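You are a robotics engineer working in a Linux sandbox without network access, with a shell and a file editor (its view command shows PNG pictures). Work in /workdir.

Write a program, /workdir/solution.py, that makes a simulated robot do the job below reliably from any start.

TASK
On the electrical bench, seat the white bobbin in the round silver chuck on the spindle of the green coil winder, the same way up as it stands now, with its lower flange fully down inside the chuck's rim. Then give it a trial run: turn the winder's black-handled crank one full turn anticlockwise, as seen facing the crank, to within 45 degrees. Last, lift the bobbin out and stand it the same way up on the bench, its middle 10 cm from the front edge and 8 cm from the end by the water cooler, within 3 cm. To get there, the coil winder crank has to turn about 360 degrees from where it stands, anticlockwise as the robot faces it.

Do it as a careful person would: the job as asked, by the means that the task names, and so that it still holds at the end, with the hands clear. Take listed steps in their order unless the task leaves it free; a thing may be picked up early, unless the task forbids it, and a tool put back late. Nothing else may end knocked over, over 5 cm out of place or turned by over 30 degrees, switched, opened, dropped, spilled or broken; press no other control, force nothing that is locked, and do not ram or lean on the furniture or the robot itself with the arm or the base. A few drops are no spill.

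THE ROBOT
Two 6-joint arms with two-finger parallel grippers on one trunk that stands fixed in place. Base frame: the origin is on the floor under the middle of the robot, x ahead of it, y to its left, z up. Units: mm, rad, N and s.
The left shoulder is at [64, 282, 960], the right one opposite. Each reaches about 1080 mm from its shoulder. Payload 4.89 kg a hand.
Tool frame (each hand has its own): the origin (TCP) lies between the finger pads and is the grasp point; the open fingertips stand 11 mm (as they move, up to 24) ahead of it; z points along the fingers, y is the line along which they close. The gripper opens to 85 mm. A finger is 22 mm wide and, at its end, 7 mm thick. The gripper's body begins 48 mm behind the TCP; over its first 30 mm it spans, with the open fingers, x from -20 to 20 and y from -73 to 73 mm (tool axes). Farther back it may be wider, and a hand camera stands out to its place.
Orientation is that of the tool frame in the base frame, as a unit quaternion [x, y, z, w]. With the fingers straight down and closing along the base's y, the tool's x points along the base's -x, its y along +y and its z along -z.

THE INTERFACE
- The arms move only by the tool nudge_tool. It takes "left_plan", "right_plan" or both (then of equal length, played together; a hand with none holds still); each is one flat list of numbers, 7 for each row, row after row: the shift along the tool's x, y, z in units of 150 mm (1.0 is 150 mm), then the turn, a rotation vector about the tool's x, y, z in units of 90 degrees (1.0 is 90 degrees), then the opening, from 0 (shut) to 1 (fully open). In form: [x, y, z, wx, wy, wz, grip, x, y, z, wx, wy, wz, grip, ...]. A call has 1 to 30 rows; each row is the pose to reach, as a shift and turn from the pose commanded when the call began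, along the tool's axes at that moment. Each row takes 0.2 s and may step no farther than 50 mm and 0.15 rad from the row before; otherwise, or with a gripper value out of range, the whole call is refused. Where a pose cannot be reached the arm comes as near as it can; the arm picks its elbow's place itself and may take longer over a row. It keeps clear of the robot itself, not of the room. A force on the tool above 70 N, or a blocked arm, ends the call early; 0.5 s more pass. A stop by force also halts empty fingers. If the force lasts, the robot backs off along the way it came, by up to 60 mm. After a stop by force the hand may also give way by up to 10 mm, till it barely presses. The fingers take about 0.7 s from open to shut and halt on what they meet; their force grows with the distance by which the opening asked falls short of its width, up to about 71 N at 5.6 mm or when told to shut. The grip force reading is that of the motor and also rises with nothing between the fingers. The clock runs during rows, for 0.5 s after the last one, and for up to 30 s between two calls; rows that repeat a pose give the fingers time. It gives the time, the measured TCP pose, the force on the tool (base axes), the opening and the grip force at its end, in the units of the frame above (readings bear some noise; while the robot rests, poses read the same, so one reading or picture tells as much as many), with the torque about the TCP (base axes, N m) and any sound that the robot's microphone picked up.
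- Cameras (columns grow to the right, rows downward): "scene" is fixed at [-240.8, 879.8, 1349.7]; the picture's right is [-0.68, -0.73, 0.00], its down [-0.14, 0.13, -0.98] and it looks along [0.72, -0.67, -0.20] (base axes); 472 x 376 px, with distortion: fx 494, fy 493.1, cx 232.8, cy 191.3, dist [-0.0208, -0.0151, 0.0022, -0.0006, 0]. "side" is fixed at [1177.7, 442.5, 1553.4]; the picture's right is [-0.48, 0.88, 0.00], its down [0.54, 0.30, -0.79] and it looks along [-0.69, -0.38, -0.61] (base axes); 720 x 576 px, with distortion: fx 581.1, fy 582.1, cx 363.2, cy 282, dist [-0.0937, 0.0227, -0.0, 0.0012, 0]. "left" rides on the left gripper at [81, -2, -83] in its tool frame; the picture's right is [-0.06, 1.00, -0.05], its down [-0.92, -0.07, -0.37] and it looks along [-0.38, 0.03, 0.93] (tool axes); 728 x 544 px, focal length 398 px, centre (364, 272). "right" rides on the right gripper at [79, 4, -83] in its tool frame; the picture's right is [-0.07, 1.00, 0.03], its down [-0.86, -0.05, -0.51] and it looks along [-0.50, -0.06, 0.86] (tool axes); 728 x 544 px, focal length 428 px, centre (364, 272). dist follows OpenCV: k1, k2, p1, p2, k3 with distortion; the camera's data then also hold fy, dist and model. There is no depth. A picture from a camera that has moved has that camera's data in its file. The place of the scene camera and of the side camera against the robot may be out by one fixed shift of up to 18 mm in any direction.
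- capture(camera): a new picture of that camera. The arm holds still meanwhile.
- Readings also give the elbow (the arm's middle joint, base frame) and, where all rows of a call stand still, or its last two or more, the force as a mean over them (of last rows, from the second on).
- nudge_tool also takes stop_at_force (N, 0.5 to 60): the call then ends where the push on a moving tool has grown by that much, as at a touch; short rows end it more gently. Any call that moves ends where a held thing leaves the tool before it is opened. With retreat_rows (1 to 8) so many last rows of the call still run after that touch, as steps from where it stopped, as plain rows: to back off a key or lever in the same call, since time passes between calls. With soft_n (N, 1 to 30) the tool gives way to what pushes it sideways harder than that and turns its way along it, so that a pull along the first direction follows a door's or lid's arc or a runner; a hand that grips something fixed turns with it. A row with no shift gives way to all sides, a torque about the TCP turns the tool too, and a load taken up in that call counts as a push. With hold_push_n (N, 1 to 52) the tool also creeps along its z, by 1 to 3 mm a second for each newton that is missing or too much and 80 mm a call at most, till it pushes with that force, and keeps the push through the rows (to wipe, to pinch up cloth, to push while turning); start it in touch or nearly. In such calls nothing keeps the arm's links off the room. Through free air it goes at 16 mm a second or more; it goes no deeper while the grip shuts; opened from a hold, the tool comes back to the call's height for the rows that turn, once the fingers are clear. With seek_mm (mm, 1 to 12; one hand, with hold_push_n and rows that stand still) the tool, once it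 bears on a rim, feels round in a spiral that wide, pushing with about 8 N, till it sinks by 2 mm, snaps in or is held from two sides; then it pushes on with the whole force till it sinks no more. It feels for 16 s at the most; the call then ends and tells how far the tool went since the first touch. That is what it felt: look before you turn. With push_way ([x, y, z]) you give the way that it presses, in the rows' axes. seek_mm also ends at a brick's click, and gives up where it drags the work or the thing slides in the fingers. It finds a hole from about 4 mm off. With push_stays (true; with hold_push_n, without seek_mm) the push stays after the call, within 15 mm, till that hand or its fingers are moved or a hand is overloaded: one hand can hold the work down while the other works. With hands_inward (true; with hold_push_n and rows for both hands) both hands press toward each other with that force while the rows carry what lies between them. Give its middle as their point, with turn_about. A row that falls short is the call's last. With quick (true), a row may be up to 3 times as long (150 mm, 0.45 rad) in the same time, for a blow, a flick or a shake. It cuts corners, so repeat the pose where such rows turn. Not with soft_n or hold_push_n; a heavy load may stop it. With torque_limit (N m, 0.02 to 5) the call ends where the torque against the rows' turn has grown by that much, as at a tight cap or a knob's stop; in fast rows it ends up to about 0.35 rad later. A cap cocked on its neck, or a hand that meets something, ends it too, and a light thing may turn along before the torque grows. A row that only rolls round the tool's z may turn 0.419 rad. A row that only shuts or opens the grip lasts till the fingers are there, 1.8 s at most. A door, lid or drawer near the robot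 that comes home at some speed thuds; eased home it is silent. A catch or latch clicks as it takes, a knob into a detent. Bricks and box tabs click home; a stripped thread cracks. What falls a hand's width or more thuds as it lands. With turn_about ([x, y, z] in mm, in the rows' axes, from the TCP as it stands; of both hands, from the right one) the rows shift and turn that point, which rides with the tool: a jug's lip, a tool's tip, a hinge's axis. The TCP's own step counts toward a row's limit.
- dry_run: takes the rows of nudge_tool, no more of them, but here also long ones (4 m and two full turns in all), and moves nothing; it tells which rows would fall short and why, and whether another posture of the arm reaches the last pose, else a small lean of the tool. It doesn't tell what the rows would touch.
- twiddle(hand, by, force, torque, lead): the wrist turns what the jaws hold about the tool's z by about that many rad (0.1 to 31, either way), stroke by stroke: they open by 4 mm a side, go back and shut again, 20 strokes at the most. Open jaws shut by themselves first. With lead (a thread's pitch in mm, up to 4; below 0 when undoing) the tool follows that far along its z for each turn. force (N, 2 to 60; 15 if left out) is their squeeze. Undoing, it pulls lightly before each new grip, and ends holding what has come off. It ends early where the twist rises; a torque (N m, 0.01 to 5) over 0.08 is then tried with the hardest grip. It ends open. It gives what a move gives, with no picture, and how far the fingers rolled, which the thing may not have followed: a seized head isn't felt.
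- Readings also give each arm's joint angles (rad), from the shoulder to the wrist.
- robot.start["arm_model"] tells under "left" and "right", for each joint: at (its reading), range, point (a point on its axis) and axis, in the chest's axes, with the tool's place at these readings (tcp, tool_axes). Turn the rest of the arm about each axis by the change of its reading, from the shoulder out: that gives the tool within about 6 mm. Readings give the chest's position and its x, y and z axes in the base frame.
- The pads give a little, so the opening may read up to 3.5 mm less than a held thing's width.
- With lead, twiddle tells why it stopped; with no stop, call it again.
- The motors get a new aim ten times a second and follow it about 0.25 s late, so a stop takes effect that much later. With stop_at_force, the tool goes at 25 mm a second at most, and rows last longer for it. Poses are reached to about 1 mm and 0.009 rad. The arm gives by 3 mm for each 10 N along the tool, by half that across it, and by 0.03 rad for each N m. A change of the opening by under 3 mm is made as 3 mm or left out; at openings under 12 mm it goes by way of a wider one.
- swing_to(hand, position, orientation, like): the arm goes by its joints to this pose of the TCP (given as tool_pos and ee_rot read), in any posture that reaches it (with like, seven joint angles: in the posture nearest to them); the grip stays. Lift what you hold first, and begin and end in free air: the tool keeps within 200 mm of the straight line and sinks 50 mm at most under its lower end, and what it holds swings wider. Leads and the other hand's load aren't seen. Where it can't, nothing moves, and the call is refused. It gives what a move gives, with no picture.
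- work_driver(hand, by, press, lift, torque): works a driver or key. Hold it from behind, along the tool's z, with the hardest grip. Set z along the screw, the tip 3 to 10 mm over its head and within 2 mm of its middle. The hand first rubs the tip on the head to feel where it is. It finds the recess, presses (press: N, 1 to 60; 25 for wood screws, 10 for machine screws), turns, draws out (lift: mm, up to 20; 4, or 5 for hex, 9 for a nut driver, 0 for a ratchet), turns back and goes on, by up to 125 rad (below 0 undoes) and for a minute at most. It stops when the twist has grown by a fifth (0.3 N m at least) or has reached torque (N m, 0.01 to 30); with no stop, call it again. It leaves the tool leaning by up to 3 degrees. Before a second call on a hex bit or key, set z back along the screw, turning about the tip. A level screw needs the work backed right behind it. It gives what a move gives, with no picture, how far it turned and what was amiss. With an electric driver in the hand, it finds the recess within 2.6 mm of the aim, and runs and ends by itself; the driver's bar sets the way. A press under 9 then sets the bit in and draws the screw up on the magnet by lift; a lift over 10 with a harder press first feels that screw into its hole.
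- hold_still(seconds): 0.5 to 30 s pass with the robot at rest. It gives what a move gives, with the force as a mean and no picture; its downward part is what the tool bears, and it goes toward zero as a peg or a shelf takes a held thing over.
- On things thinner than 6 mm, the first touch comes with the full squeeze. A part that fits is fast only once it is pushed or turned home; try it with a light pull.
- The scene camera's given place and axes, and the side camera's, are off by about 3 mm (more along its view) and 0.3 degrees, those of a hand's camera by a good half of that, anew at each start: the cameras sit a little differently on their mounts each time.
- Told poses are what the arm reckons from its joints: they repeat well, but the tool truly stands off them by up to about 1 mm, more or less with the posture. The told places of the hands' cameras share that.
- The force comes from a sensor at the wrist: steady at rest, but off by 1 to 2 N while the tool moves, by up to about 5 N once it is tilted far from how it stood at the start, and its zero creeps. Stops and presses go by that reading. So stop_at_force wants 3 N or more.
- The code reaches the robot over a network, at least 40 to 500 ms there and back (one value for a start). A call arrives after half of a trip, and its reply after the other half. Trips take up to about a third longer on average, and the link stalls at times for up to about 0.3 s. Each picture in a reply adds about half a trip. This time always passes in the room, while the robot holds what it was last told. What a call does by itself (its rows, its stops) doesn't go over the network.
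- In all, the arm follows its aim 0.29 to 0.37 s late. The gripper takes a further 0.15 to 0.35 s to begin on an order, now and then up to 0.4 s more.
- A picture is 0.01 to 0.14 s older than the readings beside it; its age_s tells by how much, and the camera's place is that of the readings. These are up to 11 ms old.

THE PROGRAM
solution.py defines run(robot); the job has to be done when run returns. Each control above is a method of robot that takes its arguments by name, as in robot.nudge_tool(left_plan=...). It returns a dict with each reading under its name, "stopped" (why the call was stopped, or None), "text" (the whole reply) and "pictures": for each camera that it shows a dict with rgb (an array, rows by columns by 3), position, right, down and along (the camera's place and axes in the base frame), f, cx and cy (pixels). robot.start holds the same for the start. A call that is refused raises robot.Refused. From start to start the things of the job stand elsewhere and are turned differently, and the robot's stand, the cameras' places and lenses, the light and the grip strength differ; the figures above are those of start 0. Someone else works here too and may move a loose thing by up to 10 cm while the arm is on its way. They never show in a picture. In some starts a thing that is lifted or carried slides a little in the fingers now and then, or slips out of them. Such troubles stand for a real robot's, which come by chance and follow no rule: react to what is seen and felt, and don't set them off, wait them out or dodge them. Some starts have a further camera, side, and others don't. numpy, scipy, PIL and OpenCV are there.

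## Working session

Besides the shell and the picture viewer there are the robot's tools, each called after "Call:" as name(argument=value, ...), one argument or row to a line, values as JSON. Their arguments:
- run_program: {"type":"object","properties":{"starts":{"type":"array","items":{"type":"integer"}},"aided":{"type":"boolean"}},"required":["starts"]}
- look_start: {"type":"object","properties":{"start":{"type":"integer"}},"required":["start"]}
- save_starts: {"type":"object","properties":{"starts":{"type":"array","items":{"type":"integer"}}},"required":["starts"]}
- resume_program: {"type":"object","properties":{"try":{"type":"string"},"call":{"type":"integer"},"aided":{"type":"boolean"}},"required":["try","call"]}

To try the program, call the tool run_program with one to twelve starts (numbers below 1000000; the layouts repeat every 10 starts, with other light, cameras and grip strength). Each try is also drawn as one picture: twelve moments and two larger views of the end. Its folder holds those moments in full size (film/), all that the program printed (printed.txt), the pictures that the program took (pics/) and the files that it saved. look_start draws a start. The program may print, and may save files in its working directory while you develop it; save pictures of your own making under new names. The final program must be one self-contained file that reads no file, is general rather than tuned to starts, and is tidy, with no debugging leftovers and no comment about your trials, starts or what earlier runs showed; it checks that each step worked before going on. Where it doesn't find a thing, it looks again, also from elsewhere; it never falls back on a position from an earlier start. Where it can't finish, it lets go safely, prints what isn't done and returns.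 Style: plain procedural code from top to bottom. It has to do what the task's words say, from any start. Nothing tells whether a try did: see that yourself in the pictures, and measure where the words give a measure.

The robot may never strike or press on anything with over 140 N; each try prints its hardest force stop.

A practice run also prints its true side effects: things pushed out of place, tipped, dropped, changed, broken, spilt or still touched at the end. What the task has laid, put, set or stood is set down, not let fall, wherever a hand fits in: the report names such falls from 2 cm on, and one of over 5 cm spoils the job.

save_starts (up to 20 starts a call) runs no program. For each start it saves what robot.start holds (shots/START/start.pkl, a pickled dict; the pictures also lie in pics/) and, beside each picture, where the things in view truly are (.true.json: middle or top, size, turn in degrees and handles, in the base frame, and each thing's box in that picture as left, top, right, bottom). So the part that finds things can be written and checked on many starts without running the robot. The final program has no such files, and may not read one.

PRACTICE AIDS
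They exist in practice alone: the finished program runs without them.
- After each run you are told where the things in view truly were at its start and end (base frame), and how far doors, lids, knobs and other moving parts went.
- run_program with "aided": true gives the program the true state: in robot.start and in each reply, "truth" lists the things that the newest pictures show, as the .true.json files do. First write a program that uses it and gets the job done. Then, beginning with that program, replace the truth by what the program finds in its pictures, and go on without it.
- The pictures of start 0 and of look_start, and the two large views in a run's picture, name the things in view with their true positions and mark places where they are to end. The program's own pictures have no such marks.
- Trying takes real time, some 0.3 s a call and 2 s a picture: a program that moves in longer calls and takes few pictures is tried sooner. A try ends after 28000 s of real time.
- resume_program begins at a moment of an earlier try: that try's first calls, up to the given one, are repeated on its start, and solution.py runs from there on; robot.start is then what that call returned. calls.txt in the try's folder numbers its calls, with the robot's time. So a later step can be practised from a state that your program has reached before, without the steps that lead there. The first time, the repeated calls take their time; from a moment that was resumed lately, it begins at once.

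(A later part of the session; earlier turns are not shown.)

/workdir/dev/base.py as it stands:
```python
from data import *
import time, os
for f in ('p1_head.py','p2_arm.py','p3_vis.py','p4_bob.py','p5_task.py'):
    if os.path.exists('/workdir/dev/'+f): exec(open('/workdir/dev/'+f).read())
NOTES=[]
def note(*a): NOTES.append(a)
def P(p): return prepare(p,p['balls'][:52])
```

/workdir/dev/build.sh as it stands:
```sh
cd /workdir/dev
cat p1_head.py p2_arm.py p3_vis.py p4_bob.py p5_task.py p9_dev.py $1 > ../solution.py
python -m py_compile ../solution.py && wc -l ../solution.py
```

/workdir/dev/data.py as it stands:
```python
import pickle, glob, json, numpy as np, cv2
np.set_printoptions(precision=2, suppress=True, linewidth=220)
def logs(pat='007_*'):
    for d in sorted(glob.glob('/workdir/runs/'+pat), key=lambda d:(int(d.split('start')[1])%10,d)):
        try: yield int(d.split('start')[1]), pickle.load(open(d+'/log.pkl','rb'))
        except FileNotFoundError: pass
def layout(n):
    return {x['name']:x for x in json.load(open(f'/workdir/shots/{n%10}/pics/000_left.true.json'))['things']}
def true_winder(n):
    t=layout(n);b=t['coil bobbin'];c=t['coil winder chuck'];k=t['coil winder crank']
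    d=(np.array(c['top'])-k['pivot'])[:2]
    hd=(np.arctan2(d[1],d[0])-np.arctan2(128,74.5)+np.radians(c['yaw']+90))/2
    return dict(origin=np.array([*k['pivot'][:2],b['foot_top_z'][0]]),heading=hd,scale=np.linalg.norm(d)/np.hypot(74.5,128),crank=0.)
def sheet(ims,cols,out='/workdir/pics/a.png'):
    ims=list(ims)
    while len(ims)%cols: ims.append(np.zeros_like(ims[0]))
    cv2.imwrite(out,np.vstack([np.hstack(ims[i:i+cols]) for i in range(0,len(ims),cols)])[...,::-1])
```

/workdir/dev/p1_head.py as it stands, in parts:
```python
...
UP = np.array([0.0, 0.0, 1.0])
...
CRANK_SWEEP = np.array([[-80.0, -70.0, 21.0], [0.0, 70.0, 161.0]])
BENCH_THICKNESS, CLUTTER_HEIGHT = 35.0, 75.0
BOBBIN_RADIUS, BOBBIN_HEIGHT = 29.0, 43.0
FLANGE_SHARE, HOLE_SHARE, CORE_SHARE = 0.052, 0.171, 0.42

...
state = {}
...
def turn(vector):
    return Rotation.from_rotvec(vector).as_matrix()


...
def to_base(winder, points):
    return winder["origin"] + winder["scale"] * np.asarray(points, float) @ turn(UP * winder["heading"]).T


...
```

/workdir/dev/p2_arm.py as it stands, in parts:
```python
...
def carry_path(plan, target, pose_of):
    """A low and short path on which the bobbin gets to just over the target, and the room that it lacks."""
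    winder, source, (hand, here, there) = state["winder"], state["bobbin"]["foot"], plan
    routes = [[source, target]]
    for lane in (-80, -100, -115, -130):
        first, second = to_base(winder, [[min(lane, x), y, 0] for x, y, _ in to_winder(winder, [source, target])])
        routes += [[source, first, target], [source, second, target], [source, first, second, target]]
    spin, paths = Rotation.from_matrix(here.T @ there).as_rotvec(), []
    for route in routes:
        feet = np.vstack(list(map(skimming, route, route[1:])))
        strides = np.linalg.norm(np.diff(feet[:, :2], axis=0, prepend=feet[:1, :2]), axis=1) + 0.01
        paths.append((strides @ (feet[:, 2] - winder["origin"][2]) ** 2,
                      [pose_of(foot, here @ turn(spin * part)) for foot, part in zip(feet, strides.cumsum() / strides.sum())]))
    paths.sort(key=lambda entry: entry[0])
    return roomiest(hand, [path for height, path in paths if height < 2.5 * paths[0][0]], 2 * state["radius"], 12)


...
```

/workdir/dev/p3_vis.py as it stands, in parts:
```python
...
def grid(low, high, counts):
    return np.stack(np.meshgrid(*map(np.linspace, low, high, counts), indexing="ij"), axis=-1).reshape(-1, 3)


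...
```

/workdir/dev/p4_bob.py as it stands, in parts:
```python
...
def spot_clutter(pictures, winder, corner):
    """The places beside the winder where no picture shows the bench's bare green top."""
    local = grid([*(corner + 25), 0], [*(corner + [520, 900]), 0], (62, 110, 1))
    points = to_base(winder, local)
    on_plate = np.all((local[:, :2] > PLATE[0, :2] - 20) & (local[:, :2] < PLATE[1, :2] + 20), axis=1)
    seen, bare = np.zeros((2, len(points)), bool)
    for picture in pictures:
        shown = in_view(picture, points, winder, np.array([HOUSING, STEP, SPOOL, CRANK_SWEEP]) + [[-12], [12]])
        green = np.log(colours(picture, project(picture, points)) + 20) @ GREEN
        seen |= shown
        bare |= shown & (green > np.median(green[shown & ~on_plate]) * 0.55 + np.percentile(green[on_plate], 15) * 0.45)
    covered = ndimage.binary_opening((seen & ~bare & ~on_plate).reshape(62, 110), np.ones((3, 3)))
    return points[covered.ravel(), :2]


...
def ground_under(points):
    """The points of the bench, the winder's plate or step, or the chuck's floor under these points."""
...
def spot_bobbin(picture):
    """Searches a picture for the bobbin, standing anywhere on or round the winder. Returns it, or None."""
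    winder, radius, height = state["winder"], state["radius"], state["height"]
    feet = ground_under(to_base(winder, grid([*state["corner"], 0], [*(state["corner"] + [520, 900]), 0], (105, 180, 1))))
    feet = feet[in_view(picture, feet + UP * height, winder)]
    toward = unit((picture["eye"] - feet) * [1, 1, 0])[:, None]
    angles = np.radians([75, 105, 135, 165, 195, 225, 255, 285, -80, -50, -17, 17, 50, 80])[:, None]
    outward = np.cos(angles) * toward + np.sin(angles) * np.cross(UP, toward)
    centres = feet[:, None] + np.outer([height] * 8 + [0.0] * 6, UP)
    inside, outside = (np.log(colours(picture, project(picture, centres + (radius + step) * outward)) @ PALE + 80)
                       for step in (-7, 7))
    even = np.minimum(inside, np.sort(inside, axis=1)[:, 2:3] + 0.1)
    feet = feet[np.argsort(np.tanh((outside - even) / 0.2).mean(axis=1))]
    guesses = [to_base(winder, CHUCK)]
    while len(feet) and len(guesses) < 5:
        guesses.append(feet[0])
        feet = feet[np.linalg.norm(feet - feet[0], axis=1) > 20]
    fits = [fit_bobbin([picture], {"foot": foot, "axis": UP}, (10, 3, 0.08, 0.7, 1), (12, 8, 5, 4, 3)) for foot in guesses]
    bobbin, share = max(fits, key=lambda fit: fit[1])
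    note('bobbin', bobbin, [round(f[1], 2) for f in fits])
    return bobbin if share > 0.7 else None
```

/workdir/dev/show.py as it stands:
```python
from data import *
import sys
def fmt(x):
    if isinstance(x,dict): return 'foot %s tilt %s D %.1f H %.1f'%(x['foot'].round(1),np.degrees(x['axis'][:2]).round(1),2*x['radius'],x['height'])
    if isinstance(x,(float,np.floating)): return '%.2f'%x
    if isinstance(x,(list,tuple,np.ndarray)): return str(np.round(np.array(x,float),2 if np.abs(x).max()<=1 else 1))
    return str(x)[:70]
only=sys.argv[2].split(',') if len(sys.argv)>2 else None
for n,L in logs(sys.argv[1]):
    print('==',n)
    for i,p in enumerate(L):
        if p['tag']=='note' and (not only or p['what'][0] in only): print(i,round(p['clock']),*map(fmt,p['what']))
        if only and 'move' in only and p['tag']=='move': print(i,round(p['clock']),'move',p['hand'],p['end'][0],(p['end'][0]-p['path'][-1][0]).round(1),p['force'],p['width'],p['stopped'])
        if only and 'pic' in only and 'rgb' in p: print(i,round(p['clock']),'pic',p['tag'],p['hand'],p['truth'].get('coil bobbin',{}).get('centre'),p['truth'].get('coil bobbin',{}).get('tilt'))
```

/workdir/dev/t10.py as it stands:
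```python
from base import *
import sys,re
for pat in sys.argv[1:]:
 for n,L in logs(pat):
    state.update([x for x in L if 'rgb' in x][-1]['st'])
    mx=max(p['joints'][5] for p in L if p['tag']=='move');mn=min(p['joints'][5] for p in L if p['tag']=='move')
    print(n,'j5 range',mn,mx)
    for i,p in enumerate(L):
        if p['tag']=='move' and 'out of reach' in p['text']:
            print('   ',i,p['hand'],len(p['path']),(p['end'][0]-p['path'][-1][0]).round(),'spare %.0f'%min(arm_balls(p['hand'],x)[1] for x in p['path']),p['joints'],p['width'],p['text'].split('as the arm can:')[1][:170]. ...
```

Call:
run_program(
  starts=[160,161,163,154],
  aided=true,
)

```text
start 160: the program ran to its end; ended at 62 s after 27 calls; force stops 0; side effects: none; picture: runs/024_start160/film.png
truly, at the start (base frame, mm): coil bobbin middle [783.0, 302.0, 929.0], turned -149.0 degrees; coil winder chuck top [814.0, 151.0, 958.0], turned -86.0 degrees; coil winder crank middle [720.0, 16.0, 1028.0], turned to -0.0 degrees (shut 0.0, open 360.0); coil winder zero button middle [801.0, 22.0, 1058.0], slid to -0.0 (shut 0.0, open 4.0)
truly, at the end (base frame, mm): coil bobbin middle [789.0, 269.0, 936.0], turned -150.0 degrees; coil winder chuck top [814.0, 151.0, 958.0], turned -86.0 degrees; coil winder crank middle [720.0, 16.0, 1028.0], turned to -0.0 degrees (shut 0.0, open 360.0)
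truly, parts that move: coil winder crank turns from 0 (shut) to 360 (open) degrees: -0 at the start, -0 to -0 on the way, -0 at the end; coil winder zero button slides from 0 (shut) to 4 (open) mm: -0 at the start, -0 to -0 on the way, -0 at the end; coil winder spindle turns from 0 (shut) to 360 (open) degrees: -0 at the start, -0 to -0 on the way, -0 at the end; coil winder supply spool turns from 0 (shut) to 360 (open) degrees: 0 at the start, 0 to 0 on the way, 0 at the end; fuse tester test button slides from 0 (shut) to 4 (open) mm: -0 at the start, -0 to -0 on the way, -0 at the end; electrical bench pliers drawer slides from 0 (shut) to 348 (open) mm: 0 at the start, 0 to 0 on the way, 0 at the end; electrical bench bobbins drawer slides from 0 (shut) to 348 (open) mm: 0 at the start, 0 to 0 on the way, 0 at the end
Not done: seat the bobbin in the chuck; turn the crank; stand the bobbin on the bench; see that the crank has stayed at one turn. Reason: made-up fault

start 161: the program ran to its end; ended at 56 s after 26 calls; force stops 0; side effects: none; picture: runs/024_start161/film.png
truly, at the start (base frame, mm): coil bobbin middle [723.0, 106.0, 830.0], turned 111.0 degrees; coil winder chuck top [762.0, -44.0, 855.0], turned -142.0 degrees; coil winder crank middle [616.0, -42.0, 917.0], turned to -0.0 degrees (shut 0.0, open 360.0); coil winder zero button middle [661.0, -99.0, 943.0], slid to -0.0 (shut 0.0, open 4.0); cartridge fuse middle [879.0, 193.0, 843.0], turned -142.0 degrees; coil winder spindle middle [762.0, -44.0, 852.0], turned to -0.0 degrees (shut 0.0, open 360.0); cartridge fuse middle [919.0, 224.0, 843.0], turned -142.0 degrees
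truly, at the end (base frame, mm): coil bobbin middle [713.0, 23.0, 837.0], turned 85.0 degrees; coil winder chuck top [762.0, -44.0, 855.0], turned -142.0 degrees; coil winder crank middle [616.0, -42.0, 917.0], turned to -0.0 degrees (shut 0.0, open 360.0)
truly, parts that move: coil winder crank turns from 0 (shut) to 360 (open) degrees: -0 at the start, -0 to -0 on the way, -0 at the end; coil winder zero button slides from 0 (shut) to 4 (open) mm: -0 at the start, -0 to -0 on the way, -0 at the end; coil winder spindle turns from 0 (shut) to 360 (open) degrees: -0 at the start, -0 to -0 on the way, -0 at the end; coil winder supply spool turns from 0 (shut) to 360 (open) degrees: 0 at the start, 0 to 0 on the way, 0 at the end; fuse tester test button slides from 0 (shut) to 4 (open) mm: -0 at the start, -0 to -0 on the way, -0 at the end; electrical bench pliers drawer slides from 0 (shut) to 309 (open) mm: 48.2 at the start, 48.2 to 48.2 on the way, 48.2 at the end
Not done: seat the bobbin in the chuck; turn the crank; stand the bobbin on the bench; see that the crank has stayed at one turn. Reason: made-up fault

start 163: the program ran to its end; ended at 58 s after 26 calls; force stops 0; side effects: none; picture: runs/024_start163/film.png
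truly, at the start (base frame, mm): coil bobbin middle [746.0, 114.0, 806.0], turned 136.0 degrees; coil winder chuck top [950.0, 101.0, 832.0], turned -84.0 degrees; coil winder crank middle [873.0, -19.0, 893.0], turned to -0.0 degrees (shut 0.0, open 360.0); coil winder zero button middle [943.0, -12.0, 918.0], slid to -0.0 (shut 0.0, open 4.0); cartridge fuse middle [815.0, 323.0, 821.0], turned -84.0 degrees
truly, at the end (base frame, mm): coil bobbin middle [867.0, 92.0, 814.0], turned 136.0 degrees; coil winder chuck top [950.0, 101.0, 832.0], turned -84.0 degrees; coil winder crank middle [873.0, -19.0, 893.0], turned to -0.0 degrees (shut 0.0, open 360.0)
truly, parts that move: coil winder crank turns from 0 (shut) to 360 (open) degrees: -0 at the start, -0 to -0 on the way, -0 at the end; coil winder zero button slides from 0 (shut) to 4 (open) mm: -0 at the start, -0 to -0 on the way, -0 at the end; coil winder spindle turns from 0 (shut) to 360 (open) degrees: -0 at the start, -0 to -0 on the way, -0 at the end; coil winder supply spool turns from 0 (shut) to 360 (open) degrees: 0 at the start, 0 to 0 on the way, 0 at the end; fuse tester test button slides from 0 (shut) to 4 (open) mm: -0 at the start, -0 to -0 on the way, -0 at the end; electrical bench pliers drawer slides from 0 (shut) to 303 (open) mm: 48.1 at the start, 48.1 to 48.1 on the way, 48.1 at the end; electrical bench bobbins drawer slides from 0 (shut) to 303 (open) mm: 0 at the start, 0 to 0 on the way, 0 at the end
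Not done: seat the bobbin in the chuck; turn the crank; stand the bobbin on the bench; see that the crank has stayed at one turn. Reason: made-up fault

start 154: the program ran to its end; ended at 47 s after 26 calls; force stops 0; side effects: none; picture: runs/024_start154/film.png
truly, at the start (base frame, mm): coil bobbin middle [682.0, 184.0, 829.0], turned 106.0 degrees; coil winder chuck top [828.0, 101.0, 855.0], turned -89.0 degrees; coil winder crank middle [738.0, -16.0, 918.0], turned to -0.0 degrees (shut 0.0, open 360.0); cartridge fuse middle [709.0, 308.0, 844.0], turned -125.0 degrees; cartridge fuse middle [709.0, 390.0, 844.0], turned -89.0 degrees; cartridge fuse middle [708.0, 443.0, 844.0], turned -89.0 degrees; cartridge fuse middle [708.0, 495.0, 844.0], turned -89.0 degrees; fuse tester test button middle [851.0, 450.0, 852.0], slid to -0.0 (shut 0.0, open 4.0); coil winder spindle middle [828.0, 101.0, 853.0], turned to -0.0 degrees (shut 0.0, open 360.0); coil winder zero button middle [810.0, -15.0, 945.0], slid to -0.0 (shut 0.0, open 4.0); electrical bench pliers drawer middle [702.0, 388.0, 682.0], slid to 59.9 (shut 0.0, open 313.0); coil winder supply spool middle [905.0, 130.0, 853.0], turned to 0.0 degrees (shut 0.0, open 360.0)
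truly, at the end (base frame, mm): coil bobbin middle [681.0, 101.0, 829.0], turned 101.0 degrees; coil winder chuck top [828.0, 101.0, 855.0], turned -89.0 degrees; coil winder crank middle [738.0, -16.0, 918.0], turned to -0.0 degrees (shut 0.0, open 360.0)
truly, parts that move: coil winder crank turns from 0 (shut) to 360 (open) degrees: -0 at the start, -0 to -0 on the way, -0 at the end; fuse tester test button slides from 0 (shut) to 4 (open) mm: -0 at the start, -0 to -0 on the way, -0 at the end; coil winder spindle turns from 0 (shut) to 360 (open) degrees: -0 at the start, -0 to -0 on the way, -0 at the end; coil winder zero button slides from 0 (shut) to 4 (open) mm: -0 at the start, -0 to -0 on the way, -0 at the end; electrical bench pliers drawer slides from 0 (shut) to 313 (open) mm: 59.9 at the start, 59.9 to 59.9 on the way, 59.9 at the end; coil winder supply spool turns from 0 (shut) to 360 (open) degrees: 0 at the start, 0 to 0 on the way, 0 at the end; electrical bench bobbins drawer slides from 0 (shut) to 313 (open) mm: 0 at the start, 0 to 0 on the way, 0 at the end
Not done: seat the bobbin in the chuck; turn the crank; stand the bobbin on the bench; see that the crank has stayed at one turn. Reason: made-up fault
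```

```bash
cd /workdir/dev && cat > final.sh <<'E'
cd /workdir/dev
python - <<'P'
import re
parts=[open(f).read().strip('\n') for f in ('p1_head.py','p2_arm.py','p3_vis.py','p4_bob.py','p5_task.py')]
s='\n\n\n'.join(parts)+'\n'
s=''.join(l for l in s.splitlines(True) if not re.match(r'\s*note\(',l))
open('../solution.py','w').write(s)
P
python -m py_compile ../solution.py && wc -l ../solution.py
awk 'length>120{print FILENAME": "FNR": "$0}' ../solution.py
grep -n 'note\|truth\|open(\|pickle' ../solution.py
python - <<'P'
import ast,re
s=open('/workdir/solution.py').read();t=ast.parse(s)
names=[n.name for n in t.body if isinstance(n,ast.FunctionDef)]+[x.id for n in t.body if isinstance(n,ast.Assign) for g in n.targets for x in ast.walk(g) if isinstance(x,ast.Name)]
print('unused',[n for n in names if len(re.findall(r'\b'+n+r'\b',s))<2])
for f in ast.walk(t):
    if isinstance(f,ast.FunctionDef):
        st={x.id for x in ast.walk(f) if isinstance(x,ast.Name) and isinstance(x.ctx,ast.Store)}|{a.arg for a in f.args.args}
        ld={x.id for x in ast.walk(f) if isinstance(x,ast.Name) and isinstance(x.ctx,ast.Load)}
        if st-ld-{'_'}: print(f.name,st-ld-{'_'})
P
E
sh final.sh; python -m pyflakes ../solution.py 2>&1 | head
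```

```text
1081 ../solution.py
../solution.py: 316:                       [pose_of(foot, here @ turn(spin * part)) for foot, part in zip(feet, strides.cumsum() / strides.sum())]))
../solution.py: 707:         local[..., 2] = np.where(np.all((local > box[0]) & (local < box[1]) | (UP > 0), axis=-1), box[1, 2], local[..., 2])
../solution.py: 715:     feet = ground_under(to_base(winder, grid([*state["corner"], 0], [*(state["corner"] + [520, 900]), 0], (105, 180, 1))))
../solution.py: 729:     fits = [fit_bobbin([picture], {"foot": foot, "axis": UP}, (10, 3, 0.08, 0.7, 1), (12, 8, 5, 4, 3)) for foot in guesses]
unused ['run']
python3.13: No module named pyflakes
```

```bash
cd /workdir/dev && python - <<'E'
def sub(f,*pairs):
    s=open(f).read()
    for a,b in pairs:
        assert s.count(a)==1,(f,a)
        s=s.replace(a,b)
    open(f,'w').write(s)
sub('p2_arm.py',('''        paths.append((strides @ (feet[:, 2] - winder["origin"][2]) ** 2,
                      [pose_of(foot, here @ turn(spin * part)) for foot, part in zip(feet, strides.cumsum() / strides.sum())]))
''','''        path = [pose_of(foot, here @ turn(spin * part)) for foot, part in zip(feet, strides.cumsum() / strides.sum())]
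        paths.append((strides @ (feet[:, 2] - winder["origin"][2]) ** 2, path))
'''))
sub('p1_head.py',('BENCH_THICKNESS, CLUTTER_HEIGHT = 35.0, 75.0\n','BENCH_THICKNESS, CLUTTER_HEIGHT = 35.0, 75.0\nSEARCH_AREA = np.array([520.0, 900.0])\n'))
sub('p4_bob.py',('''        local[..., 2] = np.where(np.all((local > box[0]) & (local < box[1]) | (UP > 0), axis=-1), box[1, 2], local[..., 2])
''','''        over = np.all(((local > box[0]) & (local < box[1]))[..., :2], axis=-1)
        local[..., 2] = np.where(over, box[1, 2], local[..., 2])
'''),('''    winder, radius, height = state["winder"], state["radius"], state["height"]
    feet = ground_under(to_base(winder, grid([*state["corner"], 0], [*(state["corner"] + [520, 900]), 0], (105, 180, 1))))
''','''    winder, corner, radius, height = (state[key] for key in ("winder", "corner", "radius", "height"))
    feet = ground_under(to_base(winder, grid([*corner, 0], [*(corner + SEARCH_AREA), 0], (105, 180, 1))))
'''),('''(12, 8, 5, 4, 3)) for foot in guesses]''','''(12, 8, 5, 4, 3))
            for foot in guesses]'''),('[*(corner + [520, 900]), 0], (62','[*(corner + SEARCH_AREA), 0], (62'))
E
sh final.sh; sh build.sh
```

```text
1084 ../solution.py
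unused ['run']
1125 ../solution.py
```

Call:
run_program(
  starts=[170,171,172,173,174,175,176,177,178,179],
  aided=true,
)

```text
start 170: the program ran to its end; ended at 214 s after 104 calls; force stops 0; side effects: none; picture: runs/025_start170/film.png
truly, at the start (base frame, mm): coil bobbin middle [783.0, 302.0, 929.0], turned -149.0 degrees; coil winder chuck top [814.0, 151.0, 958.0], turned -86.0 degrees; coil winder crank middle [720.0, 16.0, 1028.0], turned to -0.0 degrees (shut 0.0, open 360.0); cartridge fuse middle [683.0, 373.0, 944.0], turned -60.0 degrees; cartridge fuse middle [663.0, 467.0, 944.0], turned -86.0 degrees; coil winder zero button middle [801.0, 22.0, 1058.0], slid to -0.0 (shut 0.0, open 4.0); cartridge fuse middle [659.0, 522.0, 944.0], turned -86.0 degrees; coil winder spindle middle [814.0, 151.0, 956.0], turned to -0.0 degrees (shut 0.0, open 360.0); cartridge fuse middle [655.0, 577.0, 944.0], turned -86.0 degrees
truly, at the end (base frame, mm): coil bobbin middle [661.0, -104.0, 929.0], turned -101.0 degrees; coil winder chuck top [814.0, 151.0, 958.0], turned -86.0 degrees; coil winder crank middle [720.0, 16.0, 1028.0], turned to 361.1 degrees (shut 0.0, open 360.0)
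truly, parts that move: coil winder crank turns from 0 (shut) to 360 (open) degrees: -0 at the start, -0 to 361.1 on the way, 361.1 at the end; coil winder zero button slides from 0 (shut) to 4 (open) mm: -0 at the start, -0 to -0 on the way, -0 at the end; coil winder spindle turns from 0 (shut) to 360 (open) degrees: -0 at the start, -0.1 to 1444.4 on the way, 1444.4 at the end; coil winder supply spool turns from 0 (shut) to 360 (open) degrees: 0 at the start, 0 to 636.6 on the way, 636.6 at the end; fuse tester test button slides from 0 (shut) to 4 (open) mm: -0 at the start, -0 to -0 on the way, -0 at the end; electrical bench pliers drawer slides from 0 (shut) to 348 (open) mm: 0 at the start, 0 to 0 on the way, 0 at the end; electrical bench bobbins drawer slides from 0 (shut) to 348 (open) mm: 0 at the start, 0 to 0 on the way, 0 at the end

start 171: the program ran to its end; ended at 202 s after 103 calls; force stops 0; side effects: none; picture: runs/025_start171/film.png
truly, at the start (base frame, mm): coil bobbin middle [723.0, 106.0, 830.0], turned 111.0 degrees; coil winder chuck top [762.0, -44.0, 855.0], turned -142.0 degrees; coil winder crank middle [616.0, -42.0, 917.0], turned to -0.0 degrees (shut 0.0, open 360.0); coil winder zero button middle [661.0, -99.0, 943.0], slid to -0.0 (shut 0.0, open 4.0); coil winder spindle middle [762.0, -44.0, 852.0], turned to -0.0 degrees (shut 0.0, open 360.0); coil winder supply spool middle [831.0, -86.0, 852.0], turned to 0.0 degrees (shut 0.0, open 360.0)
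truly, at the end (base frame, mm): coil bobbin middle [516.0, -64.0, 830.0], turned 122.0 degrees; coil winder chuck top [762.0, -44.0, 855.0], turned -142.0 degrees; coil winder crank middle [617.0, -42.0, 917.0], turned to 362.4 degrees (shut 0.0, open 360.0)
truly, parts that move: coil winder crank turns from 0 (shut) to 360 (open) degrees: -0 at the start, -0 to 362.4 on the way, 362.4 at the end; coil winder zero button slides from 0 (shut) to 4 (open) mm: -0 at the start, -0 to -0 on the way, -0 at the end; coil winder spindle turns from 0 (shut) to 360 (open) degrees: -0 at the start, -0 to 1449.5 on the way, 1449.5 at the end; coil winder supply spool turns from 0 (shut) to 360 (open) degrees: 0 at the start, 0 to 585.7 on the way, 585.7 at the end; fuse tester test button slides from 0 (shut) to 4 (open) mm: -0 at the start, -0 to -0 on the way, -0 at the end; electrical bench pliers drawer slides from 0 (shut) to 309 (open) mm: 48.2 at the start, 48.2 to 48.2 on the way, 48.2 at the end

start 172: the program ran to its end; ended at 205 s after 103 calls; force stops 0; side effects: none; picture: runs/025_start172/film.png
truly, at the start (base frame, mm): coil bobbin middle [691.0, 143.0, 918.0], turned 74.0 degrees; coil winder chuck top [837.0, 83.0, 946.0], turned -89.0 degrees; coil winder crank middle [740.0, -45.0, 1014.0], turned to -0.0 degrees (shut 0.0, open 360.0); coil winder zero button middle [819.0, -43.0, 1043.0], slid to -0.0 (shut 0.0, open 4.0); cartridge fuse middle [694.0, 298.0, 932.0], turned -64.0 degrees
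truly, at the end (base frame, mm): coil bobbin middle [679.0, -153.0, 918.0], turned 75.0 degrees; coil winder chuck top [837.0, 83.0, 946.0], turned -89.0 degrees; coil winder crank middle [740.0, -44.0, 1014.0], turned to 360.7 degrees (shut 0.0, open 360.0)
truly, parts that move: coil winder crank turns from 0 (shut) to 360 (open) degrees: -0 at the start, -0 to 360.7 on the way, 360.7 at the end; coil winder zero button slides from 0 (shut) to 4 (open) mm: -0 at the start, -0 to -0 on the way, -0 at the end; coil winder spindle turns from 0 (shut) to 360 (open) degrees: -0 at the start, -0 to 1442.9 on the way, 1442.9 at the end; coil winder supply spool turns from 0 (shut) to 360 (open) degrees: 0 at the start, 0 to 649 on the way, 649 at the end; fuse tester test button slides from 0 (shut) to 4 (open) mm: -0 at the start, -0 to -0 on the way, -0 at the end; electrical bench pliers drawer slides from 0 (shut) to 340 (open) mm: 0 at the start, 0 to 0 on the way, 0 at the end; electrical bench bobbins drawer slides from 0 (shut) to 340 (open) mm: 0 at the start, 0 to 0 on the way, 0 at the end

start 173: the program ran to its end; ended at 209 s after 103 calls; force stops 0; side effects: none; picture: runs/025_start173/film.png
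truly, at the start (base frame, mm): coil bobbin middle [746.0, 114.0, 806.0], turned 136.0 degrees; coil winder chuck top [950.0, 101.0, 832.0], turned -84.0 degrees; coil winder crank middle [873.0, -19.0, 893.0], turned to -0.0 degrees (shut 0.0, open 360.0); cartridge fuse middle [815.0, 323.0, 821.0], turned -84.0 degrees; cartridge fuse middle [810.0, 371.0, 821.0], turned -84.0 degrees; cartridge fuse middle [805.0, 419.0, 821.0], turned -84.0 degrees; cartridge fuse middle [801.0, 499.0, 821.0], turned -59.0 degrees; coil winder spindle middle [950.0, 101.0, 830.0], turned to -0.0 degrees (shut 0.0, open 360.0); coil winder zero button middle [943.0, -12.0, 918.0], slid to -0.0 (shut 0.0, open 4.0)
truly, at the end (base frame, mm): coil bobbin middle [836.0, -112.0, 806.0], turned 159.0 degrees; coil winder chuck top [950.0, 101.0, 832.0], turned -84.0 degrees; coil winder crank middle [873.0, -20.0, 893.0], turned to 356.8 degrees (shut 0.0, open 360.0)
truly, parts that move: coil winder crank turns from 0 (shut) to 360 (open) degrees: -0 at the start, -0.8 to 356.8 on the way, 356.8 at the end; coil winder spindle turns from 0 (shut) to 360 (open) degrees: -0 at the start, -3.4 to 1427.4 on the way, 1427.4 at the end; coil winder zero button slides from 0 (shut) to 4 (open) mm: -0 at the start, -0 to -0 on the way, -0 at the end; coil winder supply spool turns from 0 (shut) to 360 (open) degrees: 0 at the start, 0 to 146 on the way, 146 at the end; fuse tester test button slides from 0 (shut) to 4 (open) mm: -0 at the start, -0 to -0 on the way, -0 at the end; electrical bench pliers drawer slides from 0 (shut) to 303 (open) mm: 48.1 at the start, 48.1 to 48.1 on the way, 48.1 at the end; electrical bench bobbins drawer slides from 0 (shut) to 303 (open) mm: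 0 at the start, 0 to 0 on the way, 0 at the end

start 174: the program ran to its end; ended at 206 s after 103 calls; force stops 0; side effects: none; picture: runs/025_start174/film.png
truly, at the start (base frame, mm): coil bobbin middle [682.0, 184.0, 829.0], turned 106.0 degrees; coil winder chuck top [828.0, 101.0, 855.0], turned -89.0 degrees; coil winder crank middle [738.0, -16.0, 918.0], turned to -0.0 degrees (shut 0.0, open 360.0); cartridge fuse middle [709.0, 308.0, 844.0], turned -125.0 degrees; coil winder zero button middle [810.0, -15.0, 945.0], slid to -0.0 (shut 0.0, open 4.0); cartridge fuse middle [709.0, 390.0, 844.0], turned -89.0 degrees; cartridge fuse middle [708.0, 443.0, 844.0], turned -89.0 degrees; coil winder spindle middle [828.0, 101.0, 853.0], turned to -0.0 degrees (shut 0.0, open 360.0); cartridge fuse middle [708.0, 495.0, 844.0], turned -89.0 degrees
truly, at the end (base frame, mm): coil bobbin middle [687.0, -108.0, 829.0], turned 162.0 degrees; coil winder chuck top [828.0, 101.0, 855.0], turned -89.0 degrees; coil winder crank middle [738.0, -15.0, 918.0], turned to 362.5 degrees (shut 0.0, open 360.0)
truly, parts that move: coil winder crank turns from 0 (shut) to 360 (open) degrees: -0 at the start, -0 to 362.5 on the way, 362.5 at the end; coil winder zero button slides from 0 (shut) to 4 (open) mm: -0 at the start, -0 to -0 on the way, -0 at the end; coil winder spindle turns from 0 (shut) to 360 (open) degrees: -0 at the start, -0 to 1449.8 on the way, 1449.8 at the end; coil winder supply spool turns from 0 (shut) to 360 (open) degrees: 0 at the start, 0 to 611.3 on the way, 611.3 at the end; fuse tester test button slides from 0 (shut) to 4 (open) mm: -0 at the start, -0 to -0 on the way, -0 at the end; electrical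 bench pliers drawer slides from 0 (shut) to 313 (open) mm: 59.9 at the start, 59.9 to 59.9 on the way, 59.9 at the end; electrical bench bobbins drawer slides from 0 (shut) to 313 (open) mm: 0 at the start, 0 to 0 on the way, 0 at the end

start 175: the program ran to its end; ended at 230 s after 123 calls; force stops 0; side effects: none; picture: runs/025_start175/film.png
truly, at the start (base frame, mm): coil bobbin middle [663.0, 110.0, 914.0], turned 94.0 degrees; coil winder chuck top [818.0, -51.0, 943.0], turned -95.0 degrees; coil winder crank middle [707.0, -168.0, 1011.0], turned to -0.0 degrees (shut 0.0, open 360.0); coil winder zero button middle [786.0, -174.0, 1040.0], slid to -0.0 (shut 0.0, open 4.0)
truly, at the end (base frame, mm): coil bobbin middle [634.0, -267.0, 914.0], turned 117.0 degrees; coil winder chuck top [818.0, -51.0, 943.0], turned -95.0 degrees; coil winder crank middle [707.0, -166.0, 1011.0], turned to 363.6 degrees (shut 0.0, open 360.0)
truly, parts that move: coil winder crank turns from 0 (shut) to 360 (open) degrees: -0 at the start, -0 to 363.6 on the way, 363.6 at the end; coil winder zero button slides from 0 (shut) to 4 (open) mm: -0 at the start, -0 to -0 on the way, -0 at the end; coil winder spindle turns from 0 (shut) to 360 (open) degrees: -0 at the start, -0 to 1454.6 on the way, 1454.6 at the end; coil winder supply spool turns from 0 (shut) to 360 (open) degrees: 0 at the start, 0 to 732.4 on the way, 732.4 at the end; fuse tester test button slides from 0 (shut) to 4 (open) mm: -0 at the start, -0 to -0 on the way, -0 at the end; electrical bench pliers drawer slides from 0 (shut) to 341 (open) mm: 0 at the start, 0 to 0 on the way, 0 at the end; electrical bench bobbins drawer slides from 0 (shut) to 341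 (open) mm: 0 at the start, 0 to 0 on the way, 0 at the end

start 176: the program ran to its end; ended at 199 s after 103 calls; force stops 0; side effects: none; picture: runs/025_start176/film.png
truly, at the start (base frame, mm): coil bobbin middle [652.0, 62.0, 846.0], turned 10.0 degrees; coil winder chuck top [839.0, 33.0, 872.0], turned -89.0 degrees; coil winder crank middle [750.0, -85.0, 935.0], turned to -0.0 degrees (shut 0.0, open 360.0); cartridge fuse middle [722.0, 230.0, 859.0], turned -115.0 degrees; cartridge fuse middle [716.0, 321.0, 859.0], turned -89.0 degrees; cartridge fuse middle [715.0, 372.0, 859.0], turned -89.0 degrees; coil winder zero button middle [823.0, -83.0, 961.0], slid to -0.0 (shut 0.0, open 4.0); coil winder spindle middle [839.0, 33.0, 870.0], turned to -0.0 degrees (shut 0.0, open 360.0); cartridge fuse middle [714.0, 424.0, 859.0], turned -89.0 degrees; coil winder supply spool middle [915.0, 64.0, 869.0], turned to 0.0 degrees (shut 0.0, open 360.0)
truly, at the end (base frame, mm): coil bobbin middle [699.0, -179.0, 846.0], turned 32.0 degrees; coil winder chuck top [839.0, 33.0, 872.0], turned -89.0 degrees; coil winder crank middle [750.0, -86.0, 935.0], turned to 356.9 degrees (shut 0.0, open 360.0)
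truly, parts that move: coil winder crank turns from 0 (shut) to 360 (open) degrees: -0 at the start, -0.2 to 356.9 on the way, 356.9 at the end; coil winder zero button slides from 0 (shut) to 4 (open) mm: -0 at the start, -0 to -0 on the way, -0 at the end; coil winder spindle turns from 0 (shut) to 360 (open) degrees: -0 at the start, -0.7 to 1427.8 on the way, 1427.8 at the end; coil winder supply spool turns from 0 (shut) to 360 (open) degrees: 0 at the start, 0 to 602.6 on the way, 602.6 at the end; fuse tester test button slides from 0 (shut) to 4 (open) mm: -0 at the start, -0 to -0 on the way, -0 at the end; electrical bench pliers drawer slides from 0 (shut) to 313 (open) mm: 0 at the start, 0 to 0 on the way, 0 at the end; electrical bench bobbins drawer slides from 0 (shut) to 313 (open) mm: 0 at the start, 0 to 0 on the way, 0 at the end

start 177: the program ran to its end; ended at 228 s after 103 calls; force stops 0; side effects: none; picture: runs/025_start177/film.png
truly, at the start (base frame, mm): coil bobbin middle [721.0, 265.0, 847.0], turned 128.0 degrees; coil winder chuck top [807.0, 141.0, 872.0], turned -86.0 degrees; coil winder crank middle [722.0, 19.0, 935.0], turned to -0.0 degrees (shut 0.0, open 360.0); cartridge fuse middle [659.0, 349.0, 861.0], turned -67.0 degrees; cartridge fuse middle [672.0, 426.0, 861.0], turned -86.0 degrees; cartridge fuse middle [669.0, 478.0, 861.0], turned -86.0 degrees; cartridge fuse middle [665.0, 529.0, 861.0], turned -86.0 degrees; fuse tester test button middle [812.0, 493.0, 869.0], slid to -0.0 (shut 0.0, open 4.0); coil winder zero button middle [795.0, 24.0, 962.0], slid to -0.0 (shut 0.0, open 4.0); coil winder spindle middle [807.0, 141.0, 870.0], turned to -0.0 degrees (shut 0.0, open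 360.0); coil winder supply spool middle [882.0, 175.0, 869.0], turned to 0.0 degrees (shut 0.0, open 360.0); electrical bench pliers drawer middle [665.0, 423.0, 698.0], slid to 60.2 (shut 0.0, open 315.0)
truly, at the end (base frame, mm): coil bobbin middle [685.0, -82.0, 847.0], turned -130.0 degrees; coil winder chuck top [807.0, 141.0, 872.0], turned -86.0 degrees; coil winder crank middle [722.0, 20.0, 935.0], turned to 361.4 degrees (shut 0.0, open 360.0)
truly, parts that move: coil winder crank turns from 0 (shut) to 360 (open) degrees: -0 at the start, -0 to 361.4 on the way, 361.4 at the end; fuse tester test button slides from 0 (shut) to 4 (open) mm: -0 at the start, -0 to -0 on the way, -0 at the end; coil winder zero button slides from 0 (shut) to 4 (open) mm: -0 at the start, -0 to -0 on the way, -0 at the end; coil winder spindle turns from 0 (shut) to 360 (open) degrees: -0 at the start, -0 to 1445.6 on the way, 1445.5 at the end; coil winder supply spool turns from 0 (shut) to 360 (open) degrees: 0 at the start, 0 to 653.5 on the way, 653.5 at the end; electrical bench pliers drawer slides from 0 (shut) to 315 (open) mm: 60.2 at the start, 60.2 to 60.2 on the way, 60.2 at the end; electrical bench bobbins drawer slides from 0 (shut) to 315 (open) mm: 0 at the start, 0 to 0 on the way, 0 at the end

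start 178: the program ran to its end; ended at 237 s after 104 calls; force stops 0; side effects: none; picture: runs/025_start178/film.png
truly, at the start (base frame, mm): coil bobbin middle [613.0, 185.0, 923.0], turned -139.0 degrees; coil winder chuck top [829.0, 36.0, 951.0], turned -92.0 degrees; coil winder crank middle [723.0, -86.0, 1020.0], turned to -0.0 degrees (shut 0.0, open 360.0); coil winder zero button middle [803.0, -89.0, 1049.0], slid to -0.0 (shut 0.0, open 4.0); cartridge fuse middle [712.0, 306.0, 939.0], turned -92.0 degrees; cartridge fuse middle [714.0, 361.0, 939.0], turned -92.0 degrees
truly, at the end (base frame, mm): coil bobbin middle [656.0, -194.0, 923.0], turned -92.0 degrees; coil winder chuck top [829.0, 36.0, 951.0], turned -92.0 degrees; coil winder crank middle [723.0, -84.0, 1020.0], turned to 364.0 degrees (shut 0.0, open 360.0)
truly, parts that move: coil winder crank turns from 0 (shut) to 360 (open) degrees: -0 at the start, -0 to 364 on the way, 364 at the end; coil winder zero button slides from 0 (shut) to 4 (open) mm: -0 at the start, -0 to -0 on the way, -0 at the end; coil winder spindle turns from 0 (shut) to 360 (open) degrees: -0 at the start, -0 to 1455.8 on the way, 1455.8 at the end; coil winder supply spool turns from 0 (shut) to 360 (open) degrees: 0 at the start, 0 to 731.3 on the way, 731.3 at the end; fuse tester test button slides from 0 (shut) to 4 (open) mm: -0 at the start, -0 to -0 on the way, -0 at the end; electrical bench pliers drawer slides from 0 (shut) to 343 (open) mm: 30.6 at the start, 30.6 to 30.6 on the way, 30.6 at the end; electrical bench bobbins drawer slides from 0 (shut) to 343 (open) mm: 62.5 at the start, 62.5 to 62.5 on the way, 62.5 at the end

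start 179: the program ran to its end; ended at 220 s after 103 calls; force stops 0; side effects: none; picture: runs/025_start179/film.png
truly, at the start (base frame, mm): coil bobbin middle [605.0, -104.0, 906.0], turned -122.0 degrees; coil winder chuck top [840.0, -70.0, 934.0], turned -96.0 degrees; coil winder crank middle [729.0, -183.0, 1001.0], turned to -0.0 degrees (shut 0.0, open 360.0); coil winder zero button middle [806.0, -191.0, 1030.0], slid to -0.0 (shut 0.0, open 4.0)
truly, at the end (base frame, mm): coil bobbin middle [657.0, -283.0, 906.0], turned -86.0 degrees; coil winder chuck top [840.0, -70.0, 934.0], turned -96.0 degrees; coil winder crank middle [729.0, -182.0, 1001.0], turned to 363.1 degrees (shut 0.0, open 360.0)
truly, parts that move: coil winder crank turns from 0 (shut) to 360 (open) degrees: -0 at the start, -0 to 363.1 on the way, 363.1 at the end; coil winder zero button slides from 0 (shut) to 4 (open) mm: -0 at the start, -0 to -0 on the way, -0 at the end; coil winder spindle turns from 0 (shut) to 360 (open) degrees: -0 at the start, -0 to 1452.4 on the way, 1452.4 at the end; coil winder supply spool turns from 0 (shut) to 360 (open) degrees: 0 at the start, 0 to 673.7 on the way, 673.7 at the end; fuse tester test button slides from 0 (shut) to 4 (open) mm: -0 at the start, -0 to -0 on the way, -0 at the end; electrical bench pliers drawer slides from 0 (shut) to 336 (open) mm: 0 at the start, 0 to 0 on the way, 0 at the end
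```

```bash
cd /workdir/dev && cat summ.py | head -30; python summ.py '025_*' | cut -c1-220; python t10.py '025_*'; python show.py '025_*' crank,seated,stood | cut -c1-100 | paste -sd' ' | sed 's/== /\n/g'
```

```text
from base import *
import sys
for n,L in logs(sys.argv[1]):
    N=lambda k:[p['what'] for p in L if p['tag']=='note' and p['what'][0]==k]
    mn=lambda k,j:min([x[j] for x in N(k)],default=-1)
    se=N('seated');st=N('stood')
    print(n,'wind %.2f/%.2f cr %.2f cor %.2f ch %.2f conf %.2f still %.2f held %.2f'%(mn('winder',2),mn('winder',3),mn('crank',3),mn('corner',2),mn('chuck',3),mn('confirm',2),mn('still',2),mn('held',2)),
      'moved %.0f slid %.0f tilt %.0f'%(max([np.linalg.norm(x[3][:2]) for x in N('confirm')],default=-1),max([np.linalg.norm(x[3]) for x in N('held')],default=-1),max([np.degrees(tilt_of(x[1])) for x in N('held')],default=-1)),
      'lost',sum(x[1] is not None for x in N('carry')),'down',[round(float(x[2][2]),1) for x in N('down')],'seat',[(round(float(np.hypot(*x[1][:2])),1),round(float(x[1][2]),1),round(float(x[2]),1)) for x in se],
      'F %.0f'%max([np.linalg.norm(x[3]) for x in N('push')],default=-1),'cpu %.0f'%N('cpu')[0][1])
170 wind 0.95/0.86 cr 1.00 cor 1.00 ch 0.92 conf 0.96 still 0.82 held 0.95 moved 5 slid 2 tilt 1 lost 0 down [1.7, 1.9] seat [(0.3, 3.2, 0.5)] F 28 cpu 6
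171 wind 0.90/0.83 cr 1.00 cor 0.83 ch 0.86 conf 0.91 still 0.81 held 0.94 moved 2 slid 2 tilt 1 lost 0 down [1.6, 2.7] seat [(1.1, 2.8, 0.8)] F 31 cpu 6
172 wind 0.91/0.79 cr 1.00 cor 1.00 ch 0.93 conf 0.94 still 0.85 held 0.97 moved 2 slid 20 tilt 2 lost 0 down [1.4, 2.2] seat [(1.2, 1.9, 0.8)] F 19 cpu 6
173 wind 0.79/0.87 cr 1.00 cor 1.00 ch 0.90 conf 0.97 still 0.79 held 0.91 moved 3 slid 2 tilt 1 lost 0 down [1.7, 2.7] seat [(0.7, 1.8, 0.4)] F 16 cpu 6
174 wind 0.98/0.85 cr 1.00 cor 1.00 ch 0.92 conf 0.97 still 0.81 held 0.97 moved 1 slid 2 tilt 1 lost 0 down [1.3, 0.8] seat [(0.4, 2.4, 0.7)] F 22 cpu 6
175 wind 0.96/0.89 cr 0.99 cor 1.00 ch 0.89 conf 0.95 still 0.82 held 0.90 moved 3 slid 3 tilt 2 lost 0 down [5.8, 0.9, 0.9] seat [(2.9, 4.7, 7.0), (1.8, 1.5, 0.8)] F 19 cpu 7
176 wind 0.97/0.78 cr 1.00 cor 1.00 ch 0.95 conf 0.90 still 0.79 held 0.89 moved 2 slid 2 tilt 1 lost 0 down [1.2, 1.4] seat [(0.4, 2.1, 0.6)] F 14 cpu 6
177 wind 0.98/0.84 cr 1.00 cor 1.00 ch 0.98 conf 0.98 still 0.82 held 0.93 moved 3 slid 6 tilt 1 lost 0 down [2.4, 2.1] seat [(0.6, 2.7, 0.5)] F 8 cpu 6
178 wind 0.99/0.85 cr 1.00 cor 1.00 ch 0.88 conf 0.94 still 0.72 held 0.94 moved 2 slid 3 tilt 1 lost 0 down [7.7, 2.2] seat [(1.2, 3.5, 0.4)] F 54 cpu 6
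179 wind 0.88/0.81 cr 0.96 cor 1.00 ch 0.86 conf 0.91 still 0.82 held 0.90 moved 3 slid 2 tilt 1 lost 0 down [2.0, 2.6] seat [(0.3, 2.3, 0.2)] F 14 cpu 6
170 j5 range 0.97 2.642
171 j5 range 0.597 2.306
172 j5 range 0.885 2.628
173 j5 range 0.733 2.564
174 j5 range 0.791 2.557
175 j5 range 0.782 2.621
176 j5 range 0.695 2.559
177 j5 range 0.963 2.635
178 j5 range 0.878 2.632
179 j5 range 0.827 2.616

170 5 5 crank [0.] [-0.26] 1.00 45 49 seated [0.2 0.  3.2] 0.55 50 56 crank [-0.26] [-0.76] 1.00 95 161 crank [361.2] [360.3] 1.00 126 201 stood [ 0.3 -0.1  3.2] 0.04 131 208 crank [360.3] [360.] 1.00 
171 5 5 crank [3.] [0.3] 1.00 45 46 seated [0.2 1.1 2.8] 0.81 50 52 crank [0.3] [-0.95] 1.00 93 153 crank [364.5] [361.9] 1.00 124 190 stood [-0.4 -0.4  3.7] 0.38 129 196 crank [364.9] [361.8] 1.00 
172 5 5 crank [0.] [-1.] 1.00 45 48 seated [0.3 1.2 1.9] 0.79 50 54 crank [-1.] [-0.78] 1.00 93 155 crank [358.2] [360.1] 1.00 124 192 stood [-0.2 -0.   2.6] 0.23 129 199 crank [360.1] [360.] 1.00 
173 5 5 crank [0.] [0.15] 1.00 45 47 seated [ 0.6 -0.4  1.8] 0.38 50 54 crank [0.15] [-1.1] 1.00 93 156 crank [355.4] [356.] 1.00 124 196 stood [-2.  -0.9  3.1] 0.34 129 203 crank [356.] [355.7] 1.00 
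174 5 5 crank [0.] [-0.62] 1.00 45 47 seated [-0.4  0.2  2.4] 0.72 50 54 crank [-0.62] [-0.86] 1.00 93 155 crank [361.6] [361.3] 1.00 124 194 stood [-0.4  0.5  1.1] 0.52 129 200 crank [361.3] [361.4] 1.00 
175 5 5 crank [0.] [-0.56] 0.99 45 46 seated [-1.7  2.3  4.7] 7.01 75 71 seated [-1.   1.6  1.5] 0.84 80 77 crank [-0.56] [-0.42] 1.00 123 180 crank [363.1] [363.2] 1.00 154 218 stood [-0.12  0.24  0.97] 0.12 159 224 crank [363.2] [363.5] 1.00 
176 5 5 crank [-3.] [-1.3] 1.00 45 45 seated [-0.   0.4  2.1] 0.56 50 51 crank [-4.3] [-2.1] 1.00 93 150 crank [352.4] [355.1] 1.00 124 186 stood [-0.6 -0.2  2.9] 0.18 129 193 crank [358.1] [355.] 1.00 
177 5 5 crank [0.] [-0.93] 1.00 45 55 seated [-0.3 -0.5  2.7] 0.55 50 62 crank [2.1] [-0.23] 1.00 93 170 crank [362.8] [361.1] 1.00 124 213 stood [-5.1 -4.9  3.5] 0.29 129 220 crank [361.1] [361.1] 1.00 
178 5 5 crank [0.] [-0.67] 1.00 45 55 seated [-0.5  1.1  3.5] 0.36 50 62 crank [-0.67] [-0.18] 1.00 95 179 crank [362.8] [363.6] 1.00 126 222 stood [ 0.3 -0.1  2.9] 0.58 131 230 crank [363.6] [363.6] 1.00 
179 5 5 crank [0.] [-1.3] 1.00 45 52 seated [ 0.2 -0.2  2.3] 0.24 50 59 crank [-1.3] [-0.97] 0.99 93 165 crank [364.] [362.3] 0.96 124 206 stood [ 0.2 -0.1  3.1] 0.21 129 213 crank [362.3] [362.8] 0.96
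```

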